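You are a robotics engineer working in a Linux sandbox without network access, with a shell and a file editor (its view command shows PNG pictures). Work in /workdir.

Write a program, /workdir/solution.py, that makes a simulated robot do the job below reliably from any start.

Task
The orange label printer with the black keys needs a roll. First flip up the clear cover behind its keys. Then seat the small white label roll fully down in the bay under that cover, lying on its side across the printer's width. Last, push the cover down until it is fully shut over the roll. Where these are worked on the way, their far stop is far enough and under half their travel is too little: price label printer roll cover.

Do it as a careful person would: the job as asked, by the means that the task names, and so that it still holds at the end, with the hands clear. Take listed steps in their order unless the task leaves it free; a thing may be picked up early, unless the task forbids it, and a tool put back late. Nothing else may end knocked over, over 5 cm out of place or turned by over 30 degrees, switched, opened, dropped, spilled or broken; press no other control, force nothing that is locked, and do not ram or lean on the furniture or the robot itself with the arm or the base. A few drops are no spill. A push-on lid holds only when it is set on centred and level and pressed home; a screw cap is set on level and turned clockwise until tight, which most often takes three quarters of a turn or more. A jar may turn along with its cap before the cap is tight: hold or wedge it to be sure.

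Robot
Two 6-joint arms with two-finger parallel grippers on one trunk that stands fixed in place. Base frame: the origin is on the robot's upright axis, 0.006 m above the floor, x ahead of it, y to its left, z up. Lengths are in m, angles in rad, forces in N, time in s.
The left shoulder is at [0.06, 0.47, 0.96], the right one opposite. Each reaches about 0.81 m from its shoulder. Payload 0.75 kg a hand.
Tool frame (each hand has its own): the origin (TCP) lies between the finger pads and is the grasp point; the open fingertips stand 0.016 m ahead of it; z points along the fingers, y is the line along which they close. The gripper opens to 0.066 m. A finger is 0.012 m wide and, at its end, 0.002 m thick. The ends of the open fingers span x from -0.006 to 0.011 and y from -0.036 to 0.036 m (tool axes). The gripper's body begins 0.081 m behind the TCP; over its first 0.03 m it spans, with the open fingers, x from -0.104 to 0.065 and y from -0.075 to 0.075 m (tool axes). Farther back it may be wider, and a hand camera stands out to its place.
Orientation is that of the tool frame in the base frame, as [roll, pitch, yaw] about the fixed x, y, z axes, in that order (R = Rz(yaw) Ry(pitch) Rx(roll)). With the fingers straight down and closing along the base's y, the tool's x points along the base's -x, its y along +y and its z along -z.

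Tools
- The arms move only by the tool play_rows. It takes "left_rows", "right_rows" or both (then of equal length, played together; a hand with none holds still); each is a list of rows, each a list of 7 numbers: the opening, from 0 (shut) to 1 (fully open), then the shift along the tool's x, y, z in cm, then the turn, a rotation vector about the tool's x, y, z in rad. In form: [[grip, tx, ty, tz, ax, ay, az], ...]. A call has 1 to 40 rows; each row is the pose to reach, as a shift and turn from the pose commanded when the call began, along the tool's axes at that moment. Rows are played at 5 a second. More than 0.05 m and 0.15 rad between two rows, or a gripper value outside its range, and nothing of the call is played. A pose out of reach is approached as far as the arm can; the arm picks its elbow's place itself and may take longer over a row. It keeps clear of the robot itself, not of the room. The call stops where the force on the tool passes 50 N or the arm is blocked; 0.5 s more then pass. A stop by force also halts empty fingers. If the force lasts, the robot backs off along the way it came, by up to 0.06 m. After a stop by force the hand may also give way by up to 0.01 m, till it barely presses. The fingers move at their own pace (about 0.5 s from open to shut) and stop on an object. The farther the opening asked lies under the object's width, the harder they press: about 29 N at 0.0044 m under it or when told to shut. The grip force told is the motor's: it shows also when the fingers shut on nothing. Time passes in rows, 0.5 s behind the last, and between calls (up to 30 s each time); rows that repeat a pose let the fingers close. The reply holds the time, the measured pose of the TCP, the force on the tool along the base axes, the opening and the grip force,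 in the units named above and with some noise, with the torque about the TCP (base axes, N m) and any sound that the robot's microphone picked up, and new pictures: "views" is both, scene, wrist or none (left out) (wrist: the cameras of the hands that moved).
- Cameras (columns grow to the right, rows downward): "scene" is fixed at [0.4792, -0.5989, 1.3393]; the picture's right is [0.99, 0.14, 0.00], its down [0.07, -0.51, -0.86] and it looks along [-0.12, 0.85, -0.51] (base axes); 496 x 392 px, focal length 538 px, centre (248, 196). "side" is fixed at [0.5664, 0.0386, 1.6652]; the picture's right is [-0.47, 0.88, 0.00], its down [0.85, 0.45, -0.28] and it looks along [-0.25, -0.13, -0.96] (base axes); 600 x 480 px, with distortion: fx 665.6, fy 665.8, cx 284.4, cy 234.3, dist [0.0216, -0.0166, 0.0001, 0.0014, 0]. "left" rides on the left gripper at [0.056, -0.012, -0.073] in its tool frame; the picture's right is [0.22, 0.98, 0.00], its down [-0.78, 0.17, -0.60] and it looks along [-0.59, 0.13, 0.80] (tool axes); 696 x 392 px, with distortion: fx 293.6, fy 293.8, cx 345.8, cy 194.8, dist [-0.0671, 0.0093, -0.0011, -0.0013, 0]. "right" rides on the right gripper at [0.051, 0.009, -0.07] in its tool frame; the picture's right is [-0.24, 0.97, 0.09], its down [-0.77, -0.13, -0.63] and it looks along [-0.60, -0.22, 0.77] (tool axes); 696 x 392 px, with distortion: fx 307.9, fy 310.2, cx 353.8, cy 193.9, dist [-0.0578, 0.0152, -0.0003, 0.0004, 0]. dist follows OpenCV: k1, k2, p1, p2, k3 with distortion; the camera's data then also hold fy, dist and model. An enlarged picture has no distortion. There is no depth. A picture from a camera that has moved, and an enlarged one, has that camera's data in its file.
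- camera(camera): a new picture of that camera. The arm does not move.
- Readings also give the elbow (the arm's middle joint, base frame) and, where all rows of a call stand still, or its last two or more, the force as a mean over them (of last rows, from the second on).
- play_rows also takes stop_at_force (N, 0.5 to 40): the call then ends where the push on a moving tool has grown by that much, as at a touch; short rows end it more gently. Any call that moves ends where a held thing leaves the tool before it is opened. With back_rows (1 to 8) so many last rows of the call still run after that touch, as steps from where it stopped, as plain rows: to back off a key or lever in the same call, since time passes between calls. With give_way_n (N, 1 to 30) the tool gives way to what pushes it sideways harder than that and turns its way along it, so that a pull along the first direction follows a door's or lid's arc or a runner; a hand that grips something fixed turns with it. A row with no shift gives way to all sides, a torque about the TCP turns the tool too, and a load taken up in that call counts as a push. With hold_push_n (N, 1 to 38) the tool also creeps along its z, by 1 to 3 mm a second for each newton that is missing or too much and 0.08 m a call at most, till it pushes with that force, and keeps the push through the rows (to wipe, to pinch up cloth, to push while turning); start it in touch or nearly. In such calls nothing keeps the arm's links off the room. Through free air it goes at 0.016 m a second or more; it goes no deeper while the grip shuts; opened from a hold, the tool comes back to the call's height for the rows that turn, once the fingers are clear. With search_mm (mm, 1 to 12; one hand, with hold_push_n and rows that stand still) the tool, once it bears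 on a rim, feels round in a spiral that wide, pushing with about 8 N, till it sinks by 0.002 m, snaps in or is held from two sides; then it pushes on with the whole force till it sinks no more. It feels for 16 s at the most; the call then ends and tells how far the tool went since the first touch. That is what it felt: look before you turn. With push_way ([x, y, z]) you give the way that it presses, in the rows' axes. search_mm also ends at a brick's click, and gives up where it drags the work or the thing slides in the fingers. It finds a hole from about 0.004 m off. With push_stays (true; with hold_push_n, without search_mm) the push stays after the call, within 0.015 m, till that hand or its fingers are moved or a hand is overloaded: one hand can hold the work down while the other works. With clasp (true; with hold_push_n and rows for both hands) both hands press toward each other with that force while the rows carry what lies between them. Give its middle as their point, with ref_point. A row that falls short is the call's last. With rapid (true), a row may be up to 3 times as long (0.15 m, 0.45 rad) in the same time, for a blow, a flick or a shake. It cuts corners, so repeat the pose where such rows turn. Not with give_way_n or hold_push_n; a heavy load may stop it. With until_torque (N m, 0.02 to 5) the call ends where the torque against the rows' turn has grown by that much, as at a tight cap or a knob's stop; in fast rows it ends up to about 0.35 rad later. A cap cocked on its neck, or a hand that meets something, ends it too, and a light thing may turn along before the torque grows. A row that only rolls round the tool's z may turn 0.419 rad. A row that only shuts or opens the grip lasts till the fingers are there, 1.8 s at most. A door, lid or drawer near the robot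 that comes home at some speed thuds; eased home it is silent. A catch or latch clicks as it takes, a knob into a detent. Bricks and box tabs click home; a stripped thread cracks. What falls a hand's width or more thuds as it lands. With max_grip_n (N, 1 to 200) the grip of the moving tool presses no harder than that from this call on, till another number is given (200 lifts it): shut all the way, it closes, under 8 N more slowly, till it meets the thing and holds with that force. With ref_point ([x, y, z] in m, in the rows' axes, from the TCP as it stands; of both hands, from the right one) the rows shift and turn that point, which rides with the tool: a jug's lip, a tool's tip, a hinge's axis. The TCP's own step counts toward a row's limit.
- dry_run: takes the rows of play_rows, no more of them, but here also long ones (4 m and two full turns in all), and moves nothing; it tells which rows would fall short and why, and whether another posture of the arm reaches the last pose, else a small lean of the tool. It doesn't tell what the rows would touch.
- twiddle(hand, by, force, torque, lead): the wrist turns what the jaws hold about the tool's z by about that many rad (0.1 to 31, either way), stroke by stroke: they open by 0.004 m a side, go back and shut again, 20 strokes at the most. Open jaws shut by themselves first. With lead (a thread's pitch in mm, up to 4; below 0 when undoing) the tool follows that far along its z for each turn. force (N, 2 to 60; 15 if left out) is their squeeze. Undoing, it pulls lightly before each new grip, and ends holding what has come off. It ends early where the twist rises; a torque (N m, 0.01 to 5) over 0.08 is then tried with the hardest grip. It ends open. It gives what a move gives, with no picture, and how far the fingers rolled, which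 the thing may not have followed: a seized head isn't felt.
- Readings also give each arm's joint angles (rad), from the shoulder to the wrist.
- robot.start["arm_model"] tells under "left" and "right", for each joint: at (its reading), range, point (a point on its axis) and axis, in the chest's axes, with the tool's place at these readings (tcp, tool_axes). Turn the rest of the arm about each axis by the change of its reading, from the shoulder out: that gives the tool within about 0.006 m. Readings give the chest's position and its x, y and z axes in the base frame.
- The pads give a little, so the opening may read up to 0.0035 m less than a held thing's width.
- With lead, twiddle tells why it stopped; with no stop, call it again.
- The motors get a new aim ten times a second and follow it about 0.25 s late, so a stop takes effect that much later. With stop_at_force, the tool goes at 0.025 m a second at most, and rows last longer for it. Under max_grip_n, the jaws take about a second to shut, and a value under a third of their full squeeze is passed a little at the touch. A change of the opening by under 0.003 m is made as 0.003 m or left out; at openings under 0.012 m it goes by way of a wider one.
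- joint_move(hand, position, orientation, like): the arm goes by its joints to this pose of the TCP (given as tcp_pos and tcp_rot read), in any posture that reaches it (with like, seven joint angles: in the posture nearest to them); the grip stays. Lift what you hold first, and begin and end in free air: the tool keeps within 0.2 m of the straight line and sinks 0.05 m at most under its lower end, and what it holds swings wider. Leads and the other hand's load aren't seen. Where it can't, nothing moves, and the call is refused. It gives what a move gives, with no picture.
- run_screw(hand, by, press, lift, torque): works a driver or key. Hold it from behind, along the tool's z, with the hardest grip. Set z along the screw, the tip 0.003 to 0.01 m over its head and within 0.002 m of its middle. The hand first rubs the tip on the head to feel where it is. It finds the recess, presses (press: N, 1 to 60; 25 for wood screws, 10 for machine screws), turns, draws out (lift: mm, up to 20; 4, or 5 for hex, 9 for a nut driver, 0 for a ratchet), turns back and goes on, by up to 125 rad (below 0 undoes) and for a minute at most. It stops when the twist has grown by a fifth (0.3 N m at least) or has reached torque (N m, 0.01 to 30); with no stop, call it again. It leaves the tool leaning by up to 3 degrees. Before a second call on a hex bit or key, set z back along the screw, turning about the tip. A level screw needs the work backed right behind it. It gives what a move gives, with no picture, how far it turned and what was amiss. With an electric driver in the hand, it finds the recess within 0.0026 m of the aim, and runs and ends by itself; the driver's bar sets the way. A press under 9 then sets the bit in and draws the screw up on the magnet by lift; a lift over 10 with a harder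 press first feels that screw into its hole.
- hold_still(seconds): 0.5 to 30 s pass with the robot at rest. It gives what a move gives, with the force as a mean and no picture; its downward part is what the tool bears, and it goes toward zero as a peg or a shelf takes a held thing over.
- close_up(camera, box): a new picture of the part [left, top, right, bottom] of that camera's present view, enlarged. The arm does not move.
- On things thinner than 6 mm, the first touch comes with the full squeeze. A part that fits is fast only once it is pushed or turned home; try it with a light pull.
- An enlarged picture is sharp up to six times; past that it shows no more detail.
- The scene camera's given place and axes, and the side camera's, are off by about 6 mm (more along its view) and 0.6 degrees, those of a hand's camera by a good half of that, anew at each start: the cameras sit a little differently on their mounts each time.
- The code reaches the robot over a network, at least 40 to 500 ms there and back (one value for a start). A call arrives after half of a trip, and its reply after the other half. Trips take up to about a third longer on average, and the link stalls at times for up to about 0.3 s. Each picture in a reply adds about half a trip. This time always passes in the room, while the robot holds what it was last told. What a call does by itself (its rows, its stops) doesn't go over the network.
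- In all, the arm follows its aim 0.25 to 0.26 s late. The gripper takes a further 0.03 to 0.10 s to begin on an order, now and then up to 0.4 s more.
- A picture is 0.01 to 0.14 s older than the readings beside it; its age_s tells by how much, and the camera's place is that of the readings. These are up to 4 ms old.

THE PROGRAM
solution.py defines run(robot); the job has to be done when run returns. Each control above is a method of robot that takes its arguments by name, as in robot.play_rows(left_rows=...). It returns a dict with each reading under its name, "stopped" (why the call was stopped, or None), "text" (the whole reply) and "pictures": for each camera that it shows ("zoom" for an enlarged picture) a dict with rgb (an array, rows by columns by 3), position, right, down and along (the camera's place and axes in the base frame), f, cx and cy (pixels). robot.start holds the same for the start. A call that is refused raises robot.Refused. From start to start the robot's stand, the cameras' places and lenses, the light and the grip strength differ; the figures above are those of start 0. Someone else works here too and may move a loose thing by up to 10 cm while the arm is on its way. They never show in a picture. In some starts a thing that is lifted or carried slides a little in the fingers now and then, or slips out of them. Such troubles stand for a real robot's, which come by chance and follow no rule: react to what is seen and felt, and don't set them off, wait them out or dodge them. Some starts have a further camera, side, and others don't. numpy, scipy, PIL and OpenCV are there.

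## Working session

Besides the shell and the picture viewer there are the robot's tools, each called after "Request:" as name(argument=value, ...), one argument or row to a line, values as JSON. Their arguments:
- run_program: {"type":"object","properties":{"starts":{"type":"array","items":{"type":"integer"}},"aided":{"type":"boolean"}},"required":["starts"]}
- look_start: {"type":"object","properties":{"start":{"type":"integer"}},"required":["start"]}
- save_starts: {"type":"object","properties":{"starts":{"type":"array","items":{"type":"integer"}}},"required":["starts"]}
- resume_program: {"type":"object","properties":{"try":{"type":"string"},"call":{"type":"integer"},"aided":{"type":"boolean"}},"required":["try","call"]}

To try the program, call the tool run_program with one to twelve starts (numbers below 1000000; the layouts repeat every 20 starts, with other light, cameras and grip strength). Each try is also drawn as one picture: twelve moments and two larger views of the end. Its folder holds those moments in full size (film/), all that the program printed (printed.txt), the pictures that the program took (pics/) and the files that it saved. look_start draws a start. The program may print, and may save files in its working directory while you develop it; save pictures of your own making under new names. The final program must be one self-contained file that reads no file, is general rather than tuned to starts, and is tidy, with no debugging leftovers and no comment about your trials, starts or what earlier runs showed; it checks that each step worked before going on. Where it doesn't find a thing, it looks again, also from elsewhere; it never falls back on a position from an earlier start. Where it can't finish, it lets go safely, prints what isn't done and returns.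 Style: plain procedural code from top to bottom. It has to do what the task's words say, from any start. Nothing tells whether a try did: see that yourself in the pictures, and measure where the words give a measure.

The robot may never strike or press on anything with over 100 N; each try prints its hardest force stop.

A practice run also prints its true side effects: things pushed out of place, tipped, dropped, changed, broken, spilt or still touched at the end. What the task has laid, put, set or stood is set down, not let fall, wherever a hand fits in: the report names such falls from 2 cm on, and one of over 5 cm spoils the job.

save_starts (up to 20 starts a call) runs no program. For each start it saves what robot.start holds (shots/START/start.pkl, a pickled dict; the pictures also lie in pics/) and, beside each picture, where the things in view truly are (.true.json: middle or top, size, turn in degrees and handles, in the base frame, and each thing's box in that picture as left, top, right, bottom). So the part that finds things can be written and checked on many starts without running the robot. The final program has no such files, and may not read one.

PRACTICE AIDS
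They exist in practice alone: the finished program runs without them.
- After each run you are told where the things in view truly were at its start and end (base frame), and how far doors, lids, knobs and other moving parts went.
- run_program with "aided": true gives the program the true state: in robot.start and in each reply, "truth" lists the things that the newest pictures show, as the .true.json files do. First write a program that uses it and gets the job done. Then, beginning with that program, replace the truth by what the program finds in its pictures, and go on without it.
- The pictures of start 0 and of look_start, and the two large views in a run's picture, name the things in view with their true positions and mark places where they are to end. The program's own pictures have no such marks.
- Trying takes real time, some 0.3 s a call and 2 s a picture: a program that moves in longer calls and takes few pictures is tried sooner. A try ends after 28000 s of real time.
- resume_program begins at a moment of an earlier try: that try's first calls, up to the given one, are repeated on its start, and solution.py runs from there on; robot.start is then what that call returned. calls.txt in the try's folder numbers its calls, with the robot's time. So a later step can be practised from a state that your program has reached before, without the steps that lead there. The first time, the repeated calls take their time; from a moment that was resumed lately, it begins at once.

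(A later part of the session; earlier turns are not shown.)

Request:
run_program(
  starts=[14,102,204,305,406,508],
  aided=true,
)

```text
start 14: the program ran to its end; ended at 161 s after 85 calls; force stops 0; side effects: none; picture: runs/015_start14/film.png
truly, at the start (base frame, m): price label printer roll cover middle [0.5, -0.118, 0.866], turned to -0.0 degrees (shut 0.0, open 90.0); label roll middle [0.496, 0.024, 0.806], turned -95.0 degrees; label printer's roll bay top [0.504, -0.119, 0.842], turned -95.0 degrees; price label printer six key middle [0.403, -0.144, 0.829], slid to -0.0 (shut 0.0, open 0.002); price label printer nine key middle [0.383, -0.142, 0.824], slid to -0.0 (shut 0.0, open 0.002); price label printer three key middle [0.423, -0.146, 0.834], slid to -0.0 (shut 0.0, open 0.002); price label printer print key middle [0.363, -0.14, 0.82], slid to -0.0 (shut 0.0, open 0.002); price label printer five key middle [0.406, -0.11, 0.829], slid to -0.0 (shut 0.0, open 0.002); price label printer eight key middle [0.386, -0.108, 0.824], slid to -0.0 (shut 0.0, open 0.002); price label printer two key middle [0.426, -0.112, 0.834], slid to -0.0 (shut 0.0, open 0.002); price label printer clear key middle [0.369, -0.073, 0.82], slid to -0.0 (shut 0.0, open 0.002); price label printer zero key middle [0.366, -0.106, 0.82], slid to -0.0 (shut 0.0, open 0.002); price label printer seven key middle [0.389, -0.074, 0.824], slid to -0.0 (shut 0.0, open 0.002); price label printer four key middle [0.409, -0.076, 0.829], slid to -0.0 (shut 0.0, open 0.002); price label printer one key middle [0.429, -0.078, 0.834], slid to -0.0 (shut 0.0, open 0.002); price label printer middle [0.449, -0.114, 0.82], turned -95.0 degrees
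truly, at the end (base frame, m): price label printer roll cover middle [0.499, -0.118, 0.866], turned to -0.0 degrees (shut 0.0, open 90.0); label roll middle [0.505, -0.114, 0.856], turned -5.0 degrees; label printer's roll bay top [0.504, -0.118, 0.842], turned -95.0 degrees; price label printer four key middle [0.409, -0.076, 0.829], slid to -0.0 (shut 0.0, open 0.002); price label printer one key middle [0.429, -0.078, 0.834], slid to -0.0 (shut 0.0, open 0.002); price label printer six key middle [0.403, -0.144, 0.829], slid to -0.0 (shut 0.0, open 0.002); price label printer three key middle [0.423, -0.146, 0.834], slid to -0.0 (shut 0.0, open 0.002); price label printer seven key middle [0.389, -0.074, 0.824], slid to -0.0 (shut 0.0, open 0.002); price label printer nine key middle [0.383, -0.142, 0.824], slid to -0.0 (shut 0.0, open 0.002); price label printer clear key middle [0.369, -0.073, 0.82], slid to -0.0 (shut 0.0, open 0.002); price label printer print key middle [0.363, -0.141, 0.82], slid to -0.0 (shut 0.0, open 0.002); price label printer five key middle [0.406, -0.11, 0.829], slid to -0.0 (shut 0.0, open 0.002); price label printer two key middle [0.426, -0.112, 0.834], slid to -0.0 (shut 0.0, open 0.002); price label printer eight key middle [0.386, -0.108, 0.824], slid to -0.0 (shut 0.0, open 0.002); price label printer zero key middle [0.366, -0.107, 0.82], slid to -0.0 (shut 0.0, open 0.002); price label printer middle [0.449, -0.114, 0.82], turned -95.0 degrees
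truly, parts that move: price label printer roll cover turns from 0 (shut) to 90 (open) degrees: -0 at the start, -0 to 90 on the way, -0 at the end; price label printer six key slides from 0 (shut) to 2 (open) mm: -0 at the start, -0 to -0 on the way, -0 at the end; price label printer nine key slides from 0 (shut) to 2 (open) mm: -0 at the start, -0 to -0 on the way, -0 at the end; price label printer three key slides from 0 (shut) to 2 (open) mm: -0 at the start, -0 to -0 on the way, -0 at the end; price label printer print key slides from 0 (shut) to 2 (open) mm: -0 at the start, -0 to -0 on the way, -0 at the end; price label printer five key slides from 0 (shut) to 2 (open) mm: -0 at the start, -0 to -0 on the way, -0 at the end; price label printer eight key slides from 0 (shut) to 2 (open) mm: -0 at the start, -0 to -0 on the way, -0 at the end; price label printer two key slides from 0 (shut) to 2 (open) mm: -0 at the start, -0 to -0 on the way, -0 at the end
Done: the roll lies in its bay and the cover is shut.

start 102: the program ran to its end; ended at 147 s after 82 calls; force stops 0; side effects: none; picture: runs/015_start102/film.png
truly, at the start (base frame, m): price label printer roll cover middle [0.488, -0.014, 0.878], turned to -0.0 degrees (shut 0.0, open 90.0); label roll middle [0.472, 0.127, 0.818], turned -90.0 degrees; label printer's roll bay top [0.492, -0.014, 0.855], turned -90.0 degrees; price label printer nine key middle [0.374, -0.048, 0.837], slid to -0.0 (shut 0.0, open 0.002); price label printer six key middle [0.394, -0.048, 0.841], slid to -0.0 (shut 0.0, open 0.002); price label printer print key middle [0.354, -0.048, 0.832], slid to -0.0 (shut 0.0, open 0.002); price label printer three key middle [0.414, -0.048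, 0.846], slid to -0.0 (shut 0.0, open 0.002); price label printer eight key middle [0.374, -0.014, 0.837], slid to -0.0 (shut 0.0, open 0.002); price label printer five key middle [0.394, -0.014, 0.841], slid to -0.0 (shut 0.0, open 0.002); price label printer zero key middle [0.354, -0.014, 0.832], slid to -0.0 (shut 0.0, open 0.002); price label printer two key middle [0.414, -0.014, 0.846], slid to -0.0 (shut 0.0, open 0.002); price label printer seven key middle [0.374, 0.02, 0.837], slid to -0.0 (shut 0.0, open 0.002); price label printer four key middle [0.394, 0.02, 0.841], slid to -0.0 (shut 0.0, open 0.002); price label printer clear key middle [0.354, 0.02, 0.832], slid to -0.0 (shut 0.0, open 0.002); price label printer one key middle [0.414, 0.02, 0.846], slid to -0.0 (shut 0.0, open 0.002); price label printer middle [0.437, -0.014, 0.832], turned -90.0 degrees
truly, at the end (base frame, m): price label printer roll cover middle [0.486, -0.014, 0.878], turned to -0.0 degrees (shut 0.0, open 90.0); label roll middle [0.491, -0.01, 0.868], turned 179.0 degrees; label printer's roll bay top [0.49, -0.014, 0.855], turned -89.0 degrees; price label printer six key middle [0.393, -0.049, 0.841], slid to -0.0 (shut 0.0, open 0.002); price label printer three key middle [0.413, -0.049, 0.846], slid to -0.0 (shut 0.0, open 0.002); price label printer nine key middle [0.373, -0.05, 0.837], slid to -0.0 (shut 0.0, open 0.002); price label printer four key middle [0.391, 0.019, 0.841], slid to -0.0 (shut 0.0, open 0.002); price label printer one key middle [0.411, 0.019, 0.846], slid to -0.0 (shut 0.0, open 0.002); price label printer seven key middle [0.372, 0.018, 0.837], slid to -0.0 (shut 0.0, open 0.002); price label printer print key middle [0.353, -0.05, 0.832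], slid to -0.0 (shut 0.0, open 0.002); price label printer clear key middle [0.352, 0.018, 0.832], slid to -0.0 (shut 0.0, open 0.002); price label printer five key middle [0.392, -0.015, 0.841], slid to -0.0 (shut 0.0, open 0.002); price label printer two key middle [0.412, -0.015, 0.846], slid to -0.0 (shut 0.0, open 0.002); price label printer eight key middle [0.372, -0.016, 0.837], slid to -0.0 (shut 0.0, open 0.002); price label printer zero key middle [0.352, -0.016, 0.832], slid to -0.0 (shut 0.0, open 0.002); price label printer middle [0.435, -0.015, 0.832], turned -89.0 degrees
truly, parts that move: price label printer roll cover turns from 0 (shut) to 90 (open) degrees: -0 at the start, -0 to 89.6 on the way, -0 at the end; price label printer nine key slides from 0 (shut) to 2 (open) mm: -0 at the start, -0 to -0 on the way, -0 at the end; price label printer six key slides from 0 (shut) to 2 (open) mm: -0 at the start, -0 to -0 on the way, -0 at the end; price label printer print key slides from 0 (shut) to 2 (open) mm: -0 at the start, -0 to -0 on the way, -0 at the end; price label printer three key slides from 0 (shut) to 2 (open) mm: -0 at the start, -0 to -0 on the way, -0 at the end; price label printer eight key slides from 0 (shut) to 2 (open) mm: -0 at the start, -0 to -0 on the way, -0 at the end; price label printer five key slides from 0 (shut) to 2 (open) mm: -0 at the start, -0 to -0 on the way, -0 at the end; price label printer zero key slides from 0 (shut) to 2 (open) mm: -0 at the start, -0 to -0 on the way, -0 at the end
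Done: the roll lies in its bay and the cover is shut.

start 204: the program ran to its end; ended at 145 s after 83 calls; force stops 0; side effects: none; picture: runs/015_start204/film.png
truly, at the start (base frame, m): price label printer roll cover middle [0.459, 0.005, 0.867], turned to -0.0 degrees (shut 0.0, open 90.0); label roll middle [0.433, 0.144, 0.807], turned -86.0 degrees; label printer's roll bay top [0.463, 0.005, 0.843], turned -86.0 degrees; price label printer six key middle [0.368, -0.036, 0.83], slid to -0.0 (shut 0.0, open 0.002); price label printer three key middle [0.388, -0.034, 0.835], slid to -0.0 (shut 0.0, open 0.002); price label printer nine key middle [0.348, -0.037, 0.825], slid to -0.0 (shut 0.0, open 0.002); price label printer print key middle [0.328, -0.039, 0.821], slid to -0.0 (shut 0.0, open 0.002); price label printer one key middle [0.383, 0.033, 0.835], slid to -0.0 (shut 0.0, open 0.002); price label printer four key middle [0.363, 0.032, 0.83], slid to -0.0 (shut 0.0, open 0.002); price label printer five key middle [0.365, -0.002, 0.83], slid to -0.0 (shut 0.0, open 0.002); price label printer two key middle [0.385, -0.001, 0.835], slid to -0.0 (shut 0.0, open 0.002); price label printer eight key middle [0.345, -0.003, 0.825], slid to -0.0 (shut 0.0, open 0.002); price label printer seven key middle [0.343, 0.031, 0.825], slid to -0.0 (shut 0.0, open 0.002); price label printer zero key middle [0.325, -0.005, 0.821], slid to -0.0 (shut 0.0, open 0.002); price label printer clear key middle [0.323, 0.029, 0.821], slid to -0.0 (shut 0.0, open 0.002); price label printer middle [0.408, 0.001, 0.821], turned -86.0 degrees
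truly, at the end (base frame, m): price label printer roll cover middle [0.458, 0.007, 0.867], turned to -0.0 degrees (shut 0.0, open 90.0); label roll middle [0.461, 0.014, 0.857], turned 5.0 degrees; label printer's roll bay top [0.463, 0.007, 0.843], turned -85.0 degrees; price label printer four key middle [0.362, 0.033, 0.83], slid to -0.0 (shut 0.0, open 0.002); price label printer one key middle [0.382, 0.034, 0.835], slid to -0.0 (shut 0.0, open 0.002); price label printer seven key middle [0.342, 0.031, 0.825], slid to -0.0 (shut 0.0, open 0.002); price label printer six key middle [0.368, -0.035, 0.83], slid to -0.0 (shut 0.0, open 0.002); price label printer three key middle [0.388, -0.033, 0.835], slid to -0.0 (shut 0.0, open 0.002); price label printer clear key middle [0.322, 0.029, 0.821], slid to -0.0 (shut 0.0, open 0.002); price label printer nine key middle [0.348, -0.037, 0.825], slid to -0.0 (shut 0.0, open 0.002); price label printer print key middle [0.328, -0.039, 0.821], slid to -0.0 (shut 0.0, open 0.002); price label printer five key middle [0.365, -0.001, 0.83], slid to -0.0 (shut 0.0, open 0.002); price label printer two key middle [0.385, 0.001, 0.835], slid to -0.0 (shut 0.0, open 0.002); price label printer eight key middle [0.345, -0.003, 0.825], slid to -0.0 (shut 0.0, open 0.002); price label printer zero key middle [0.325, -0.005, 0.821], slid to -0.0 (shut 0.0, open 0.002); price label printer middle [0.408, 0.003, 0.821], turned -85.0 degrees
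truly, parts that move: price label printer roll cover turns from 0 (shut) to 90 (open) degrees: -0 at the start, -0 to 88.5 on the way, -0 at the end; price label printer six key slides from 0 (shut) to 2 (open) mm: -0 at the start, -0 to -0 on the way, -0 at the end; price label printer three key slides from 0 (shut) to 2 (open) mm: -0 at the start, -0 to -0 on the way, -0 at the end; price label printer nine key slides from 0 (shut) to 2 (open) mm: -0 at the start, -0 to -0 on the way, -0 at the end; price label printer print key slides from 0 (shut) to 2 (open) mm: -0 at the start, -0 to -0 on the way, -0 at the end; price label printer one key slides from 0 (shut) to 2 (open) mm: -0 at the start, -0 to -0 on the way, -0 at the end; price label printer four key slides from 0 (shut) to 2 (open) mm: -0 at the start, -0 to -0 on the way, -0 at the end; price label printer five key slides from 0 (shut) to 2 (open) mm: -0 at the start, -0 to -0 on the way, -0 at the end
Done: the roll lies in its bay and the cover is shut.

start 305: the program ran to its end; ended at 147 s after 82 calls; force stops 0; side effects: none; picture: runs/015_start305/film.png
truly, at the start (base frame, m): price label printer roll cover middle [0.478, -0.049, 0.865], turned to -0.0 degrees (shut 0.0, open 90.0); label roll middle [0.455, 0.091, 0.805], turned -87.0 degrees; label printer's roll bay top [0.482, -0.049, 0.841], turned -87.0 degrees; price label printer nine key middle [0.366, -0.089, 0.823], slid to -0.0 (shut 0.0, open 0.002); price label printer six key middle [0.386, -0.088, 0.828], slid to -0.0 (shut 0.0, open 0.002); price label printer print key middle [0.346, -0.09, 0.819], slid to -0.0 (shut 0.0, open 0.002); price label printer three key middle [0.406, -0.087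, 0.833], slid to -0.0 (shut 0.0, open 0.002); price label printer eight key middle [0.364, -0.055, 0.823], slid to -0.0 (shut 0.0, open 0.002); price label printer five key middle [0.384, -0.054, 0.828], slid to -0.0 (shut 0.0, open 0.002); price label printer zero key middle [0.344, -0.056, 0.819], slid to -0.0 (shut 0.0, open 0.002); price label printer two key middle [0.404, -0.053, 0.833], slid to -0.0 (shut 0.0, open 0.002); price label printer seven key middle [0.362, -0.021, 0.823], slid to -0.0 (shut 0.0, open 0.002); price label printer four key middle [0.382, -0.02, 0.828], slid to -0.0 (shut 0.0, open 0.002); price label printer clear key middle [0.342, -0.022, 0.819], slid to -0.0 (shut 0.0, open 0.002); price label printer one key middle [0.402, -0.019, 0.833], slid to -0.0 (shut 0.0, open 0.002); price label printer middle [0.427, -0.052, 0.819], turned -87.0 degrees
truly, at the end (base frame, m): price label printer roll cover middle [0.478, -0.049, 0.865], turned to -0.0 degrees (shut 0.0, open 90.0); label roll middle [0.481, -0.048, 0.855], turned 3.0 degrees; label printer's roll bay top [0.482, -0.049, 0.841], turned -87.0 degrees; price label printer four key middle [0.383, -0.02, 0.828], slid to -0.0 (shut 0.0, open 0.002); price label printer one key middle [0.403, -0.019, 0.833], slid to -0.0 (shut 0.0, open 0.002); price label printer six key middle [0.386, -0.088, 0.828], slid to -0.0 (shut 0.0, open 0.002); price label printer three key middle [0.406, -0.087, 0.833], slid to -0.0 (shut 0.0, open 0.002); price label printer seven key middle [0.363, -0.021, 0.823], slid to -0.0 (shut 0.0, open 0.002); price label printer nine key middle [0.366, -0.089, 0.823], slid to -0.0 (shut 0.0, open 0.002); price label printer clear key middle [0.343,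 -0.022, 0.819], slid to -0.0 (shut 0.0, open 0.002); price label printer print key middle [0.346, -0.09, 0.819], slid to -0.0 (shut 0.0, open 0.002); price label printer five key middle [0.384, -0.054, 0.828], slid to -0.0 (shut 0.0, open 0.002); price label printer two key middle [0.404, -0.053, 0.833], slid to -0.0 (shut 0.0, open 0.002); price label printer eight key middle [0.365, -0.055, 0.823], slid to -0.0 (shut 0.0, open 0.002); price label printer zero key middle [0.345, -0.056, 0.819], slid to -0.0 (shut 0.0, open 0.002); price label printer middle [0.428, -0.052, 0.819], turned -87.0 degrees
truly, parts that move: price label printer roll cover turns from 0 (shut) to 90 (open) degrees: -0 at the start, -0 to 88.1 on the way, -0 at the end; price label printer nine key slides from 0 (shut) to 2 (open) mm: -0 at the start, -0 to -0 on the way, -0 at the end; price label printer six key slides from 0 (shut) to 2 (open) mm: -0 at the start, -0 to -0 on the way, -0 at the end; price label printer print key slides from 0 (shut) to 2 (open) mm: -0 at the start, -0 to -0 on the way, -0 at the end; price label printer three key slides from 0 (shut) to 2 (open) mm: -0 at the start, -0 to -0 on the way, -0 at the end; price label printer eight key slides from 0 (shut) to 2 (open) mm: -0 at the start, -0 to -0 on the way, -0 at the end; price label printer five key slides from 0 (shut) to 2 (open) mm: -0 at the start, -0 to -0 on the way, -0 at the end; price label printer zero key slides from 0 (shut) to 2 (open) mm: -0 at the start, -0 to -0 on the way, -0 at the end
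Done: the roll lies in its bay and the cover is shut.

start 406: the program ran to its end; ended at 171 s after 87 calls; force stops 0; side effects: none; picture: runs/015_start406/film.png
truly, at the start (base frame, m): price label printer roll cover middle [0.457, -0.11, 0.87], turned to -0.0 degrees (shut 0.0, open 90.0); label roll middle [0.458, 0.033, 0.81], turned -96.0 degrees; label printer's roll bay top [0.462, -0.11, 0.847], turned -97.0 degrees; price label printer three key middle [0.38, -0.135, 0.838], slid to -0.0 (shut 0.0, open 0.002); price label printer six key middle [0.36, -0.133, 0.834], slid to -0.0 (shut 0.0, open 0.002); price label printer nine key middle [0.34, -0.13, 0.829], slid to -0.0 (shut 0.0, open 0.002); price label printer print key middle [0.32, -0.128, 0.824], slid to -0.0 (shut 0.0, open 0.002); price label printer two key middle [0.384, -0.101, 0.838], slid to -0.0 (shut 0.0, open 0.002); price label printer five key middle [0.364, -0.099, 0.834], slid to -0.0 (shut 0.0, open 0.002); price label printer eight key middle [0.344, -0.096, 0.829], slid to -0.0 (shut 0.0, open 0.002); price label printer zero key middle [0.324, -0.094, 0.824], slid to -0.0 (shut 0.0, open 0.002); price label printer one key middle [0.388, -0.067, 0.838], slid to -0.0 (shut 0.0, open 0.002); price label printer middle [0.407, -0.104, 0.824], turned -97.0 degrees; price label printer four key middle [0.368, -0.065, 0.834], slid to -0.0 (shut 0.0, open 0.002); price label printer seven key middle [0.348, -0.063, 0.829], slid to -0.0 (shut 0.0, open 0.002); price label printer clear key middle [0.328, -0.06, 0.824], slid to -0.0 (shut 0.0, open 0.002)
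truly, at the end (base frame, m): price label printer roll cover middle [0.457, -0.109, 0.87], turned to -0.0 degrees (shut 0.0, open 90.0); label roll middle [0.462, -0.111, 0.86], turned -7.0 degrees; label printer's roll bay top [0.462, -0.11, 0.847], turned -96.0 degrees; price label printer six key middle [0.36, -0.133, 0.834], slid to -0.0 (shut 0.0, open 0.002); price label printer four key middle [0.368, -0.065, 0.834], slid to -0.0 (shut 0.0, open 0.002); price label printer three key middle [0.38, -0.135, 0.838], slid to -0.0 (shut 0.0, open 0.002); price label printer one key middle [0.388, -0.067, 0.838], slid to -0.0 (shut 0.0, open 0.002); price label printer nine key middle [0.341, -0.13, 0.829], slid to -0.0 (shut 0.0, open 0.002); price label printer seven key middle [0.348, -0.063, 0.829], slid to -0.0 (shut 0.0, open 0.002); price label printer print key middle [0.321, -0.128, 0.824], slid to -0.0 (shut 0.0, open 0.002); price label printer clear key middle [0.328, -0.061, 0.824], slid to -0.0 (shut 0.0, open 0.002); price label printer five key middle [0.364, -0.099, 0.834], slid to -0.0 (shut 0.0, open 0.002); price label printer two key middle [0.384, -0.101, 0.838], slid to -0.0 (shut 0.0, open 0.002); price label printer eight key middle [0.344, -0.097, 0.829], slid to -0.0 (shut 0.0, open 0.002); price label printer zero key middle [0.324, -0.094, 0.824], slid to -0.0 (shut 0.0, open 0.002); price label printer middle [0.407, -0.104, 0.824], turned -96.0 degrees
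truly, parts that move: price label printer roll cover turns from 0 (shut) to 90 (open) degrees: -0 at the start, -0 to 90 on the way, -0 at the end; price label printer three key slides from 0 (shut) to 2 (open) mm: -0 at the start, -0 to -0 on the way, -0 at the end; price label printer six key slides from 0 (shut) to 2 (open) mm: -0 at the start, -0 to -0 on the way, -0 at the end; price label printer nine key slides from 0 (shut) to 2 (open) mm: -0 at the start, -0 to -0 on the way, -0 at the end; price label printer print key slides from 0 (shut) to 2 (open) mm: -0 at the start, -0 to -0 on the way, -0 at the end; price label printer two key slides from 0 (shut) to 2 (open) mm: -0 at the start, -0 to -0 on the way, -0 at the end; price label printer five key slides from 0 (shut) to 2 (open) mm: -0 at the start, -0 to -0 on the way, -0 at the end; price label printer eight key slides from 0 (shut) to 2 (open) mm: -0 at the start, -0 to -0 on the way, -0 at the end
Done: the roll lies in its bay and the cover is shut.

start 508: the program ran to its end; ended at 161 s after 83 calls; force stops 0; side effects: none; picture: runs/015_start508/film.png
truly, at the start (base frame, m): price label printer roll cover middle [0.513, -0.059, 0.874], turned to -0.0 degrees (shut 0.0, open 90.0); label roll middle [0.496, 0.082, 0.814], turned -89.0 degrees; label printer's roll bay top [0.517, -0.059, 0.85], turned -89.0 degrees; price label printer print key middle [0.38, -0.094, 0.828], slid to -0.0 (shut 0.0, open 0.002); price label printer nine key middle [0.4, -0.094, 0.832], slid to -0.0 (shut 0.0, open 0.002); price label printer six key middle [0.42, -0.094, 0.837], slid to -0.0 (shut 0.0, open 0.002); price label printer three key middle [0.44, -0.094, 0.842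], slid to -0.0 (shut 0.0, open 0.002); price label printer zero key middle [0.379, -0.06, 0.828], slid to -0.0 (shut 0.0, open 0.002); price label printer eight key middle [0.399, -0.06, 0.832], slid to -0.0 (shut 0.0, open 0.002); price label printer five key middle [0.419, -0.06, 0.837], slid to -0.0 (shut 0.0, open 0.002); price label printer two key middle [0.439, -0.06, 0.842], slid to -0.0 (shut 0.0, open 0.002); price label printer clear key middle [0.379, -0.026, 0.828], slid to -0.0 (shut 0.0, open 0.002); price label printer seven key middle [0.399, -0.026, 0.832], slid to -0.0 (shut 0.0, open 0.002); price label printer four key middle [0.419, -0.026, 0.837], slid to -0.0 (shut 0.0, open 0.002); price label printer one key middle [0.439, -0.026, 0.842], slid to -0.0 (shut 0.0, open 0.002); price label printer middle [0.462, -0.059, 0.828], turned -89.0 degrees
truly, at the end (base frame, m): price label printer roll cover middle [0.514, -0.059, 0.874], turned to -0.0 degrees (shut 0.0, open 90.0); label roll middle [0.518, -0.059, 0.864], turned 1.0 degrees; label printer's roll bay top [0.519, -0.059, 0.85], turned -89.0 degrees; price label printer four key middle [0.42, -0.026, 0.837], slid to -0.0 (shut 0.0, open 0.002); price label printer one key middle [0.44, -0.026, 0.842], slid to -0.0 (shut 0.0, open 0.002); price label printer seven key middle [0.4, -0.026, 0.832], slid to -0.0 (shut 0.0, open 0.002); price label printer six key middle [0.421, -0.094, 0.837], slid to -0.0 (shut 0.0, open 0.002); price label printer three key middle [0.441, -0.094, 0.842], slid to -0.0 (shut 0.0, open 0.002); price label printer nine key middle [0.401, -0.094, 0.832], slid to -0.0 (shut 0.0, open 0.002); price label printer clear key middle [0.38, -0.027, 0.828],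 slid to -0.0 (shut 0.0, open 0.002); price label printer print key middle [0.381, -0.095, 0.828], slid to -0.0 (shut 0.0, open 0.002); price label printer five key middle [0.421, -0.06, 0.837], slid to -0.0 (shut 0.0, open 0.002); price label printer two key middle [0.441, -0.06, 0.842], slid to -0.0 (shut 0.0, open 0.002); price label printer eight key middle [0.401, -0.06, 0.832], slid to -0.0 (shut 0.0, open 0.002); price label printer zero key middle [0.381, -0.061, 0.828], slid to -0.0 (shut 0.0, open 0.002); price label printer middle [0.464, -0.06, 0.828], turned -89.0 degrees
truly, parts that move: price label printer roll cover turns from 0 (shut) to 90 (open) degrees: -0 at the start, -0 to 88.4 on the way, -0 at the end; price label printer print key slides from 0 (shut) to 2 (open) mm: -0 at the start, -0 to -0 on the way, -0 at the end; price label printer nine key slides from 0 (shut) to 2 (open) mm: -0 at the start, -0 to -0 on the way, -0 at the end; price label printer six key slides from 0 (shut) to 2 (open) mm: -0 at the start, -0 to -0 on the way, -0 at the end; price label printer three key slides from 0 (shut) to 2 (open) mm: -0 at the start, -0 to -0 on the way, -0 at the end; price label printer zero key slides from 0 (shut) to 2 (open) mm: -0 at the start, -0 to -0 on the way, -0 at the end; price label printer eight key slides from 0 (shut) to 2 (open) mm: -0 at the start, -0 to -0 on the way, -0 at the end; price label printer five key slides from 0 (shut) to 2 (open) mm: -0 at the start, -0 to -0 on the way, -0 at the end
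Done: the roll lies in its bay and the cover is shut.
```

```bash
cd /workdir && ls && ls w/p && wc -l w/p/* && cat w/mkdev.sh w/mkfinal.sh && cat w/p/a_head.py w/p/b_vis.py
```

```text
pics
runs
shots
solution.py
start0
w
a_head.py
b_vis.py
c_arm.py
d_look.py
e_task.py
z_dev.py
  113 w/p/a_head.py
  357 w/p/b_vis.py
  181 w/p/c_arm.py
  147 w/p/d_look.py
  296 w/p/e_task.py
   47 w/p/z_dev.py
 1141 total
#!/bin/bash
cd /workdir/w/p; cat [a-z]_*.py > ../../solution.py; python -m py_compile ../../solution.py; rm -rf ../../__pycache__
#!/bin/bash
cd /workdir/w/p; cat [a-y]_*.py | grep -v '#DEV' > ../../solution.py; python -m py_compile ../../solution.py; rm -rf ../../__pycache__
"""Put the label roll into the orange label printer.

The right hand flips the clear cover up while the left one holds the printer down, the left hand
lays the roll in the bay, and the right hand pushes the cover shut. Things are found by fitting
their outlines to the pictures. Unless a name says otherwise, places are in the printer's frame:
the origin on the table under its middle, x toward its back, y to its left, z up.
"""
from types import SimpleNamespace

import cv2
import numpy as np
from numpy.linalg import inv, norm
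from scipy.spatial.transform import Rotation

# Shapes, in metres.
BODY_HALF = np.array([0.095, 0.06])
DECK = 0.05
KEYPAD_SLOPE = 0.235
HINGE = np.array([0.0943, 0.0, 0.052])
TAB_MIDDLE = np.array([0.0183, 0.0, 0.0805])
TAB_HALF = np.array([0.0051, 0.0147, 0.0024])
ROLL_RADIUS = 0.0135
ROLL_LENGTH = 0.05
SEAT = np.array([0.055, 0.0, DECK + ROLL_RADIUS])

# The robot.
JOINTS = [0, 1, 3, 4, 5, 6]                              # the joints that turn
STIFFNESS = np.array([240, 240, 240, 30, 30, 30.0])      # N m / rad
FULL_OPENING, GRASP_OPENING, RELEASE_OPENING = 0.066, 0.044, 0.033
WRIST = np.array([0.0, 0.0, -0.2])                       # in the tool's frame
FINGERTIP = np.array([0.002, 0.0, 0.017])                # in the tool's frame
FINGER = np.array([                                      # one finger's corners, y from its pad
    (-0.0024, 0, 0.0177), (0.0064, 0, 0.0177), (0.0077, 0.003, 0.016), (-0.0157, 0.0036, -0.02),
    (0.0151, 0.0182, -0.02), (0.0151, 0, -0.02), (0.022, 0.028, -0.04), (0.022, 0, -0.045),
    (-0.028, 0.028, -0.04), (-0.028, 0, -0.05), (-0.028, 0.028, -0.07), (-0.028, 0, -0.07)])
FINGERS_DOWN = np.diag([-1.0, 1.0, -1.0])


class Setback(Exception):
    """A step did not work."""


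# ---------------------------------------------------------------- geometry

def pose(rotation=np.eye(3), position=(0, 0, 0)):
    result = np.eye(4)
    result[:3, :3] = rotation
    result[:3, 3] = position
    return result


def turn(vector):
    return cv2.Rodrigues(np.array(vector, float))[0]


def turn_vector(rotation):
    return Rotation.from_matrix(rotation).as_rotvec()


def nearest_rotation(axes):
    u, _, v = np.linalg.svd(np.array(axes, float).T)
    return u @ v


def about(axis, degrees):
    return turn(np.eye(3)["xyz".index(axis)] * np.radians(degrees))


def apply(frame, points):
    return np.asarray(points) @ frame[:3, :3].T + frame[:3, 3]


def difference(end, start):
    """The shift and the turn vector that lead from one pose to another."""
    return np.r_[end[:3, 3] - start[:3, 3], turn_vector(end[:3, :3] @ start[:3, :3].T)]


def changed(start, change):
    return pose(turn(change[3:]) @ start[:3, :3], start[:3, 3] + change[:3])


def unit(vectors):
    return vectors / (norm(vectors, axis=-1, keepdims=True) + 1e-12)


def grid(*axes):
    return np.stack(np.meshgrid(*axes, indexing="ij"), -1).reshape(-1, len(axes))


def heading(frame):
    return np.degrees(np.arctan2(frame[1, 0], frame[0, 0]))


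def cover_pose(angle):
    """The frame at the cover's hinge when the cover is open by that many degrees."""
    return pose(about("y", angle), HINGE)


def on_cover(angle, point):
    """Where a point of the shut cover lies when the cover is open by that many degrees."""
    return apply(cover_pose(angle), np.array(point) - HINGE)


def body_top(x):
    return np.minimum(DECK, 0.0467 + KEYPAD_SLOPE * x)


def ground(points, margin=0.0):
    """The height of the printer's body, or else of the table, under the points."""
    over = (np.abs(points[..., :2]) < BODY_HALF + margin).all(-1)
    return np.where(over, body_top(points[..., 0]), 0.0)


# ---------------------------------------------------------------- outlines in pictures
# An outline is an array of rows: a point, the way the edge runs there, and the way across it
# in which the picture's values rise.

def prepare(picture, camera=None):
    """A view: the picture's lens, the camera's pose and the colour measures used to find things."""
    if camera is None:
        camera = pose(nearest_rotation([picture[axis] for axis in ("right", "down", "along")]), picture["position"])
    rgb = cv2.GaussianBlur(picture["rgb"].astype(np.float32), (0, 0), 0.7)
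    warm = 0.3 * rgb[..., 0] + 0.7 * rgb[..., 1]
    orange = warm - rgb[..., 2]
    tinted = rgb * np.float32([1.2, 1, 1.1])    # so that white under a green cast still counts as white
    return SimpleNamespace(
        camera=camera,
        size=np.array(rgb.shape[1::-1]),  #DEV
        free=np.pad(np.ones(np.subtract(warm.shape, 6), np.float32), 3),
        focal=np.array([picture["f"], picture.get("fy", picture["f"])]),
        centre=np.array([picture["cx"], picture["cy"]]) - 0.5,
        distortion=picture.get("dist", (0, 0, 0, 0, 0)),
        colour=rgb,
        orange=orange,
        is_orange=np.clip(orange / (warm + 15) / 0.25 - 1, -1, 1),
        light=rgb.mean(2),
        not_black=60 * np.log(np.clip(rgb.max(2), 30, 170)),
        not_white=-260 * tinted.min(2) / (tinted.max(2) + 60) + 2 * np.maximum(70 - tinted.max(2), 0))


def pixels(view, points):
    """Where points given in the camera's frame show in the picture."""
    k1, k2, p1, p2, k3 = view.distortion
    depth = np.maximum(points[..., 2], 1e-3)
    x = np.clip(points[..., 0] / depth, -1.9, 1.9)
    y = np.clip(points[..., 1] / depth, -1.2, 1.2)
    r2 = x * x + y * y
    gain = 1 + r2 * (k1 + r2 * (k2 + r2 * k3))
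    bent = np.stack([x * gain + 2 * p1 * x * y + p2 * (r2 + 2 * x * x),
                     y * gain + 2 * p2 * x * y + p1 * (r2 + 2 * y * y)], -1)
    return view.centre + view.focal * bent


def sample(image, spots):
    spots = spots.astype(np.float32)
    return cv2.remap(image, spots[..., 0], spots[..., 1], cv2.INTER_LINEAR,
                     borderMode=cv2.BORDER_REPLICATE)


def rise(before, after):
    """How much sampled values rise; between colours, any change counts as a rise."""
    return norm(after - before, axis=-1) if after.ndim == 3 else after - before


def in_picture(view, spots):
    return sample(view.free, spots).reshape(spots.shape[:-1]) > 0.5


def hide(view, corners):
    """Leave out the part of the picture that a convex body (camera frame) covers."""
    hull = cv2.convexHull(pixels(view, corners).round().astype(np.int32))
    cv2.fillConvexPoly(view.free, hull, 0)
    cv2.polylines(view.free, [hull], True, 0, 5)


def project(view, thing, outline):
    """Pixels and rising directions of the outline of a thing posed in the camera's frame."""
    points = outline[:, :3]
    spots = pixels(view, apply(thing, points))
    along = pixels(view, apply(thing, points + 1e-4 * outline[:, 3:6])) - spots
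    across = pixels(view, apply(thing, points + 1e-4 * outline[:, 6:9])) - spots
    normals = unit(np.c_[along[:, 1], -along[:, 0]])
    return spots, normals * np.sign((normals * across).sum(1))[:, None]


def best_shift(view, image, thing, outline, shifts, gap):
    """The contrast across the outline at the best of the shifts (camera axes), and that pose."""
    _, normals = project(view, thing, outline)
    spots = pixels(view, apply(thing, outline[:, :3]) + shifts[:, None])
    inside, outside = spots - gap * normals, spots + gap * normals
    contrast = rise(sample(image, inside), sample(image, outside))
    shown = in_picture(view, inside) & in_picture(view, outside)
    scores = (np.tanh(contrast / 25) * shown).mean(1) / np.maximum(shown.mean(1), 0.7)
    return scores.max(), pose(position=shifts[scores.argmax()]) @ thing


def rising_edges(image, spots, normals, reach):
    """How far along each normal the nearest strong rise lies, and how strong it is."""
    steps = np.arange(-reach - 2, reach + 3.0)
    profiles = sample(image, spots[:, None] + steps[:, None] * normals[:, None])
    slopes = rise(profiles[:, :-2], profiles[:, 2:])
    inner = slopes[:, 1:-1]
    peaks = (inner >= slopes[:, :-2]) & (inner >= slopes[:, 2:])
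    best = np.where(peaks, inner * (1 - 0.5 * np.abs(steps[2:-2]) / reach), -1).argmax(1)
    rows = np.arange(len(spots))
    before, top, after = (slopes[rows, best + k] for k in range(3))
    fraction = np.clip(0.5 * (before - after) / np.minimum(before - 2 * top + after, -1e-6), -1, 1)
    return steps[best + 2] + fraction, top * peaks[rows, best]


def fit_outline(view, image, outline_of, guess, freedom, search):
    """Pull a thing's pose (camera frame) onto the edges within `search` metres of its outline.

    freedom tells how far the pose may stray from the guess along and about the thing's own axes.
    The result holds the pose, and the number and the share of outline points that met an edge.
    """
    thing = guess
    widest = search * view.focal[0] / norm(guess[:3, 3])
    nudges = [pose(turn(step[3:]), step[:3]) for step in 1e-5 * np.eye(6)]
    for part in (1.0, 0.8, 0.6, 0.4, 0.2, 0.0, 0.0):
        reach = max(2, int(part * widest))
        outline = outline_of(thing)
        spots, normals = project(view, thing, outline)
        shown = in_picture(view, spots) & (apply(thing, outline[:, :3])[:, 2] > 0.02)
        if shown.sum() < 25:
            return SimpleNamespace(pose=thing, hits=0, share=0.0)
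        offsets, strength = rising_edges(image, spots, normals, reach)
        used = shown & (strength > max(6, 0.25 * np.percentile(strength[shown], 80)))
        points, normals = outline[used, :3], normals[used]
        edges = spots[used] + offsets[used, None] * normals
        hold = (0.5 * reach / np.array(freedom)) ** 2
        for _ in range(3):
            tried = np.array([apply(thing @ nudge, points) for nudge in [pose()] + nudges])
            misses = ((pixels(view, tried) - edges) * normals).sum(-1)
            miss, slopes = misses[0], (misses[1:] - misses[0]) / 1e-5
            weighted = slopes / (1 + (miss / (0.3 * reach)) ** 2) ** 2
            stray = inv(guess) @ thing
            stray = np.r_[stray[:3, 3], turn_vector(stray[:3, :3])]
            step = -np.linalg.solve(weighted @ slopes.T + np.diag(hold), weighted @ miss + hold * stray)
            thing = thing @ pose(turn(step[3:]), step[:3])
    hits = int((np.abs(miss) < 1).sum())
    return SimpleNamespace(pose=thing, hits=hits, share=hits / shown.sum())


def convex_outline(corners, thing, count=60):
    """The outline of a convex body with these corners, rising outward."""
    seen = apply(thing, corners)
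    flat = (seen[:, :2] / np.maximum(seen[:, 2:], 1e-3)).astype(np.float32)
    first = cv2.convexHull(flat, returnPoints=False).ravel()
    second = np.roll(first, -1)
    run = np.r_[0, np.cumsum(norm(flat[second] - flat[first], axis=1))]
    place = np.interp((np.arange(count) + 0.5) / count * run[-1], run, np.arange(len(run)))
    start, end = corners[first[place.astype(int)]], corners[second[place.astype(int)]]
    points = start + (place % 1)[:, None] * (end - start)
    along = unit(end - start)
    across = unit(np.cross(along, points - inv(thing)[:3, 3]))
    across *= np.sign((across * (points - corners.mean(0))).sum(1))[:, None]
    return np.c_[points, along, across]


# ---------------------------------------------------------------- the hands' cameras

HAND_BODY = np.vstack([                                  # the fingers' rail and the camera, with a margin
    grid(np.linspace(-0.04, 0.033, 5), np.linspace(-0.08, 0.08, 11), [-0.105, -0.076]),
    grid([0.04, 0.07], [-0.03, 0, 0.03], [-0.09, -0.062])])


def fingers(opening):
    """The corners of both fingers in the tool's frame."""
    finger = FINGER + [0, opening / 2, 0]
    return finger, finger * [1, -1, 1]


def camera_on_hand(picture, tool, opening):
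    """The camera's pose in the tool's frame, corrected by where its picture shows the fingers."""
    edges = [((-0.0024, 0.0, 0.0177), (0.0064, 0.0, 0.0177), (0, 0, 1), 10),
             ((-0.0024, 0.0, 0.0177), (-0.0157, 0.0036, -0.02), (-1, 0, 0.3), 20),
             ((0.0077, 0.003, 0.016), (0.0151, 0.0182, -0.02), (1, 1, 0.6), 20)]
    finger = np.array([np.r_[point + [0, opening / 2, 0], unit(np.subtract(end, start)), outward]
                       for start, end, outward, count in edges
                       for point in np.linspace(start, end, count + 4)[2:-2]])
    outline = np.vstack([finger, finger * np.tile([1, -1, 1], 3)])
    view = prepare(picture)
    given = inv(view.camera) @ tool
    steps = np.arange(-9, 10) * 0.001
    _, guess = best_shift(view, view.not_black, given, outline, grid(steps, steps, 3 * steps[5:-5]), 3)
    fit = fit_outline(view, view.light, lambda _: outline, guess, [0.01] * 3 + [0.006] * 3, 0.0015)
    return inv(fit.pose if fit.share > 0.6 else given)


# ---------------------------------------------------------------- the printer

def rounded_prism(profile, middle, half, radius, counts, sign):
    """Points on the edges of a prism along y with an anticlockwise (x, z) profile.

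    A row holds the point (on the rounding's axis), the edge's direction, the normals of its two
    faces, the radius, and the sign: 1 where orange lies outside of the prism, -1 where inside.
    """
    corners = np.insert(np.array(profile, float), 1, middle, axis=1)
    side = np.array([0.0, 1.0, 0.0])
    after = np.cross(side, unit(np.roll(corners, -1, 0) - corners))
    before = np.roll(after, 1, 0)
    corners -= radius * (after + before) / (1 + (after * before).sum(1))[:, None]
    out = (half - radius) * side
    rows = []
    for i, (crosswise, lengthwise) in enumerate(counts):
        here, there = corners[i], corners[(i + 1) % len(corners)]
        for start, end, face, count in ((here - out, here + out, before[i], crosswise),
                                        (here - out, there - out, -side, lengthwise),
                                        (here + out, there + out, side, lengthwise)):
            rows += [np.r_[start + (k + 0.5) / count * (end - start), unit(end - start),
                           after[i], face, radius, sign] for k in range(count)]
    return np.array(rows)


def printer_model():
    """The edges of the body, display and keys, and spots that are orange (> 0) or not (< 0)."""
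    uphill = unit(np.array([1, KEYPAD_SLOPE]))
    tilt = np.array([uphill, [-uphill[1], uphill[0]]])
    key = np.array([[-0.0073, -0.0013], [0.0073, -0.0013], [0.0073, 0.0025], [-0.0073, 0.0025]]) @ tilt
    display = np.array([[-0.0085, -2e-4], [0.0085, -2e-4], [0.0085, 0], [-0.0085, 0]]) @ tilt
    body = [(-0.0948, 0.004), (0.0943, 0.004), (0.0943, DECK), (0.0152, DECK), (-0.0948, 0.0248)]
    edges = [rounded_prism(body, 0, 0.0597, 0.0055, [(22, 36), (22, 8), (22, 14), (22, 22), (22, 3)], -1),
             rounded_prism(display + [-0.0009, 0.0466], 0, 0.04, 0, [(20, 4), (20, 0)] * 2, 1)]
    spots = [(-0.001, y, -1.4) for y in np.linspace(-0.034, 0.034, 11)]
    spots += [(x, y, 0.6) for x, y in grid(np.linspace(0.015, 0.085, 5), np.linspace(-0.05, 0.05, 6))]
    for x in -0.083 + 0.02 * np.arange(4):
        spots += [(x + dx, y, 1) for dx, y in grid([0, 0.01], [-0.053, -0.017, 0.017, 0.053])]
        for y in (-0.034, 0, 0.034):
            edges.append(rounded_prism(key + [x, body_top(x)], y, 0.0129, 0.0018, [(6, 3), (6, 0)] * 2, 1))
            spots += [(x, y + dy, -1.4) for dy in (-0.008, 0, 0.008)]
            spots += [(x + 0.01, y + dy, 0.7) for dy in (-0.006, 0.006)]
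    spots = np.array(spots)
    return np.vstack(edges), np.c_[spots[:, :2], body_top(spots[:, 0])], spots[:, 2] / np.abs(spots[:, 2]).sum()


PRINTER_EDGES, PRINTER_SPOTS, SPOT_WEIGHTS = printer_model()


def printer_outline(thing):
    sight = inv(thing)[:3, 3] - PRINTER_EDGES[:, :3]
    rim = ((sight * PRINTER_EDGES[:, 6:9]).sum(1) > 0) != ((sight * PRINTER_EDGES[:, 9:12]).sum(1) > 0)
    points, along, face, other, radius, sign = np.split(PRINTER_EDGES[rim], [3, 6, 9, 12, 13], axis=1)
    outward = unit(np.cross(along, sight[rim]))
    outward *= np.sign((outward * (face + other)).sum(1))[:, None]
    return np.c_[points + radius * outward, along, sign * outward]


def best_printer_fit(view, guesses):
    freedom = [0.015, 0.015, 0.015, 0.04, 0.04, 0.08]
    return max((fit_outline(view, view.orange, printer_outline, guess, freedom, 0.005) for guess in guesses),
               key=lambda fit: fit.hits)


def printer_near(view, guess):
    """Fit the printer near a guessed pose in the camera's frame; None if it isn't there."""
    per_metre = view.focal[0] / norm(guess[:3, 3])
    mask = cv2.GaussianBlur(view.is_orange, (0, 0), max(0.5, 0.001 * per_metre))
    steps = np.arange(-16, 17) * max(1, 0.003 * per_metre)
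    shifts = grid(steps, steps)
    starts = []
    for yaw, scale in grid([-7, 0, 7], [0.88, 1, 1.13]):
        start = pose(guess[:3, :3] @ about("z", yaw), guess[:3, 3] * scale)
        spots = pixels(view, apply(start, PRINTER_SPOTS)) + shifts[:, None]
        scores = (sample(mask, spots) * in_picture(view, spots)) @ SPOT_WEIGHTS
        middle = apply(start, [0, 0, DECK])
        shifted = middle + np.r_[shifts[scores.argmax()] / view.focal * middle[2], 0]
        starts.append((scores.max(), pose(turn(np.cross(unit(middle), unit(shifted)))) @ start))
    starts.sort(key=lambda entry: -entry[0])
    fit = best_printer_fit(view, [guess] + [start for _, start in starts[:3]])
    key_row = 0.02 * np.array([1, 0, KEYPAD_SLOPE])
    fit = best_printer_fit(view, [fit.pose @ pose(position=rows * key_row) for rows in (0, -1, 1)])
    return fit if fit.hits >= 60 and fit.share >= 0.4 else None


def printer_anywhere(view):
    """Search the space ahead of the robot for the printer; its fit, or None."""
    places = grid(np.arange(0.2, 0.75, 0.01), np.arange(-0.45, 0.45, 0.01), [0.8])
    to_camera = inv(view.camera)
    middles = pixels(view, apply(to_camera, places + [0, 0, 0.04]))
    fuzzy = cv2.GaussianBlur(view.is_orange, (0, 0), 5)
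    places = places[in_picture(view, middles) & (sample(fuzzy, middles[None])[0] > -0.7)]
    if len(places) == 0:
        return None
    around = np.radians(np.arange(0, 360, 10))
    ring = np.c_[0.15 * np.cos(around), 0.13 * np.sin(around), np.full(len(around), 0.02)]
    starts = []
    for yaw in range(-40, 41, 20):
        spots = np.vstack([PRINTER_SPOTS, ring]) @ about("z", yaw).T + places[:, None]
        spots = pixels(view, apply(to_camera, spots))
        found = sample(view.is_orange, spots) * in_picture(view, spots)
        scores = found @ np.r_[np.maximum(SPOT_WEIGHTS, 0), np.full(len(ring), -0.6 / len(ring))]
        for _ in range(2):
            place = places[scores.argmax()]
            starts.append((scores.max(), to_camera @ pose(about("z", yaw), place)))
            scores[norm(places - place, axis=1) < 0.08] = -9
    starts.sort(key=lambda entry: -entry[0])
    fits = [printer_near(view, start) for _, start in starts[:6]]
    return max((fit for fit in fits if fit and fit.hits >= 180), key=lambda fit: fit.hits, default=None)


# ---------------------------------------------------------------- the cover and the roll
# These take a view whose `printer` is the printer's pose in the camera's frame.

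TAB_CORNERS = np.vstack([TAB_MIDDLE - HINGE + (TAB_HALF - 0.0011 * bevel) * grid([-1, 1], [-1, 1], [-1, 1])
                         for bevel in 1 - np.eye(3)])
ROLL_CORNERS = 0.98 * np.array([[x * ROLL_LENGTH, ROLL_RADIUS * np.cos(a), ROLL_RADIUS * np.sin(a)]
                                for x, a in grid([-0.5, 0.5], np.radians(np.arange(0, 360, 10)))])


def tab_outline(thing):
    return convex_outline(TAB_CORNERS, thing)


def roll_outline(thing):
    return convex_outline(ROLL_CORNERS, thing)


def cover_angle_in(view):
    """The cover's angle in degrees, read from its black tab; None if the tab doesn't show."""
    gap = max(1.5, 0.002 * view.focal[0] / norm(view.printer[:3, 3]))
    covers = [view.printer @ cover_pose(angle) for angle in range(-2, 95)]
    score, guess = max((best_shift(view, view.not_black, cover, tab_outline(cover), np.zeros((1, 3)), gap)
                        for cover in covers), key=lambda entry: entry[0])
    fit = fit_outline(view, view.light, tab_outline, guess, [2e-4, 1e-3, 2e-4, 0.002, 0.1, 0.002], 0.002)
    angle = np.degrees(turn_vector((inv(view.printer) @ fit.pose)[:3, :3])[1])
    trace("tab", round(angle, 1), round(score, 2), round(fit.share, 2))  #DEV
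    return angle if score > 0.45 and fit.share > 0.5 else None


def roll_near(view, image, guess, spread, swing):
    """Fit the roll near a guessed pose, whose x is the roll's axis.

    It may lie `spread` metres off along its own axes, and be turned by `swing` degrees about its z.
    Gives how well it fits, from 0 to 1, and the pose.
    """
    guess = view.printer @ guess
    shifts = grid(*(np.linspace(-s, s, 2 * round(s / 0.003) + 1) for s in spread)) @ guess[:3, :3].T
    gap = max(1.5, 0.0025 * view.focal[0] / norm(guess[:3, 3]))
    starts = [guess @ pose(about("z", 15 * k)) for k in range(-(swing // 15), swing // 15 + 1)]
    _, start = max((best_shift(view, image, start, roll_outline(start), shifts, gap)
                    for start in starts), key=lambda entry: entry[0])
    freedom = np.r_[np.add(spread, 0.0005), 0.01, 0.005 + 4 * spread[2], 0.005 + np.radians(min(swing, 20))]
    fit = fit_outline(view, image, roll_outline, start, freedom, 0.004)
    contrast, _ = best_shift(view, image, fit.pose, roll_outline(fit.pose), np.zeros((1, 3)), gap)
    return min(fit.share, 1.5 * contrast), inv(view.printer) @ fit.pose


def roll_anywhere(view):
    """Search the table round the printer, and the printer's top, for the roll; as roll_near."""
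    xs, ys = np.arange(-0.17, 0.22, 0.004), np.arange(-0.3, 0.38, 0.004)
    places = grid(xs, ys, [ROLL_RADIUS])
    places[:, 2] += ground(places)
    spots = pixels(view, apply(view.printer, places))
    ring = 0.036 * np.array([[np.cos(a), np.sin(a), 0] for a in np.radians(np.arange(0, 360, 30))])
    inner, outer = (sample(view.not_white, pixels(view, apply(view.printer, places)[:, None] + k * ring))
                    for k in (0.2, 1))
    scores = (np.percentile(outer, 30, axis=1) - inner.mean(1)) * in_picture(view, spots)
    found = []
    for _ in range(8):
        place = places[scores.argmax()]
        score, roll = roll_near(view, view.not_white, pose(position=place), [0.015, 0.015, 0], 90)
        shown = in_picture(view, pixels(view, apply(view.printer @ roll, ROLL_CORNERS)))
        found.append((score * (1 + shown.mean()) / 2, roll))
        scores[norm(places - place, axis=1) < 0.025] = -99
    found.sort(key=lambda entry: -entry[0])  #DEV
    trace("rolls", [(round(s, 2), np.round(p[:3, 3] * 1000).astype(int).tolist(), round(heading(p))) for s, p in found[:3]])  #DEV
    return max(found, key=lambda entry: entry[0])
```

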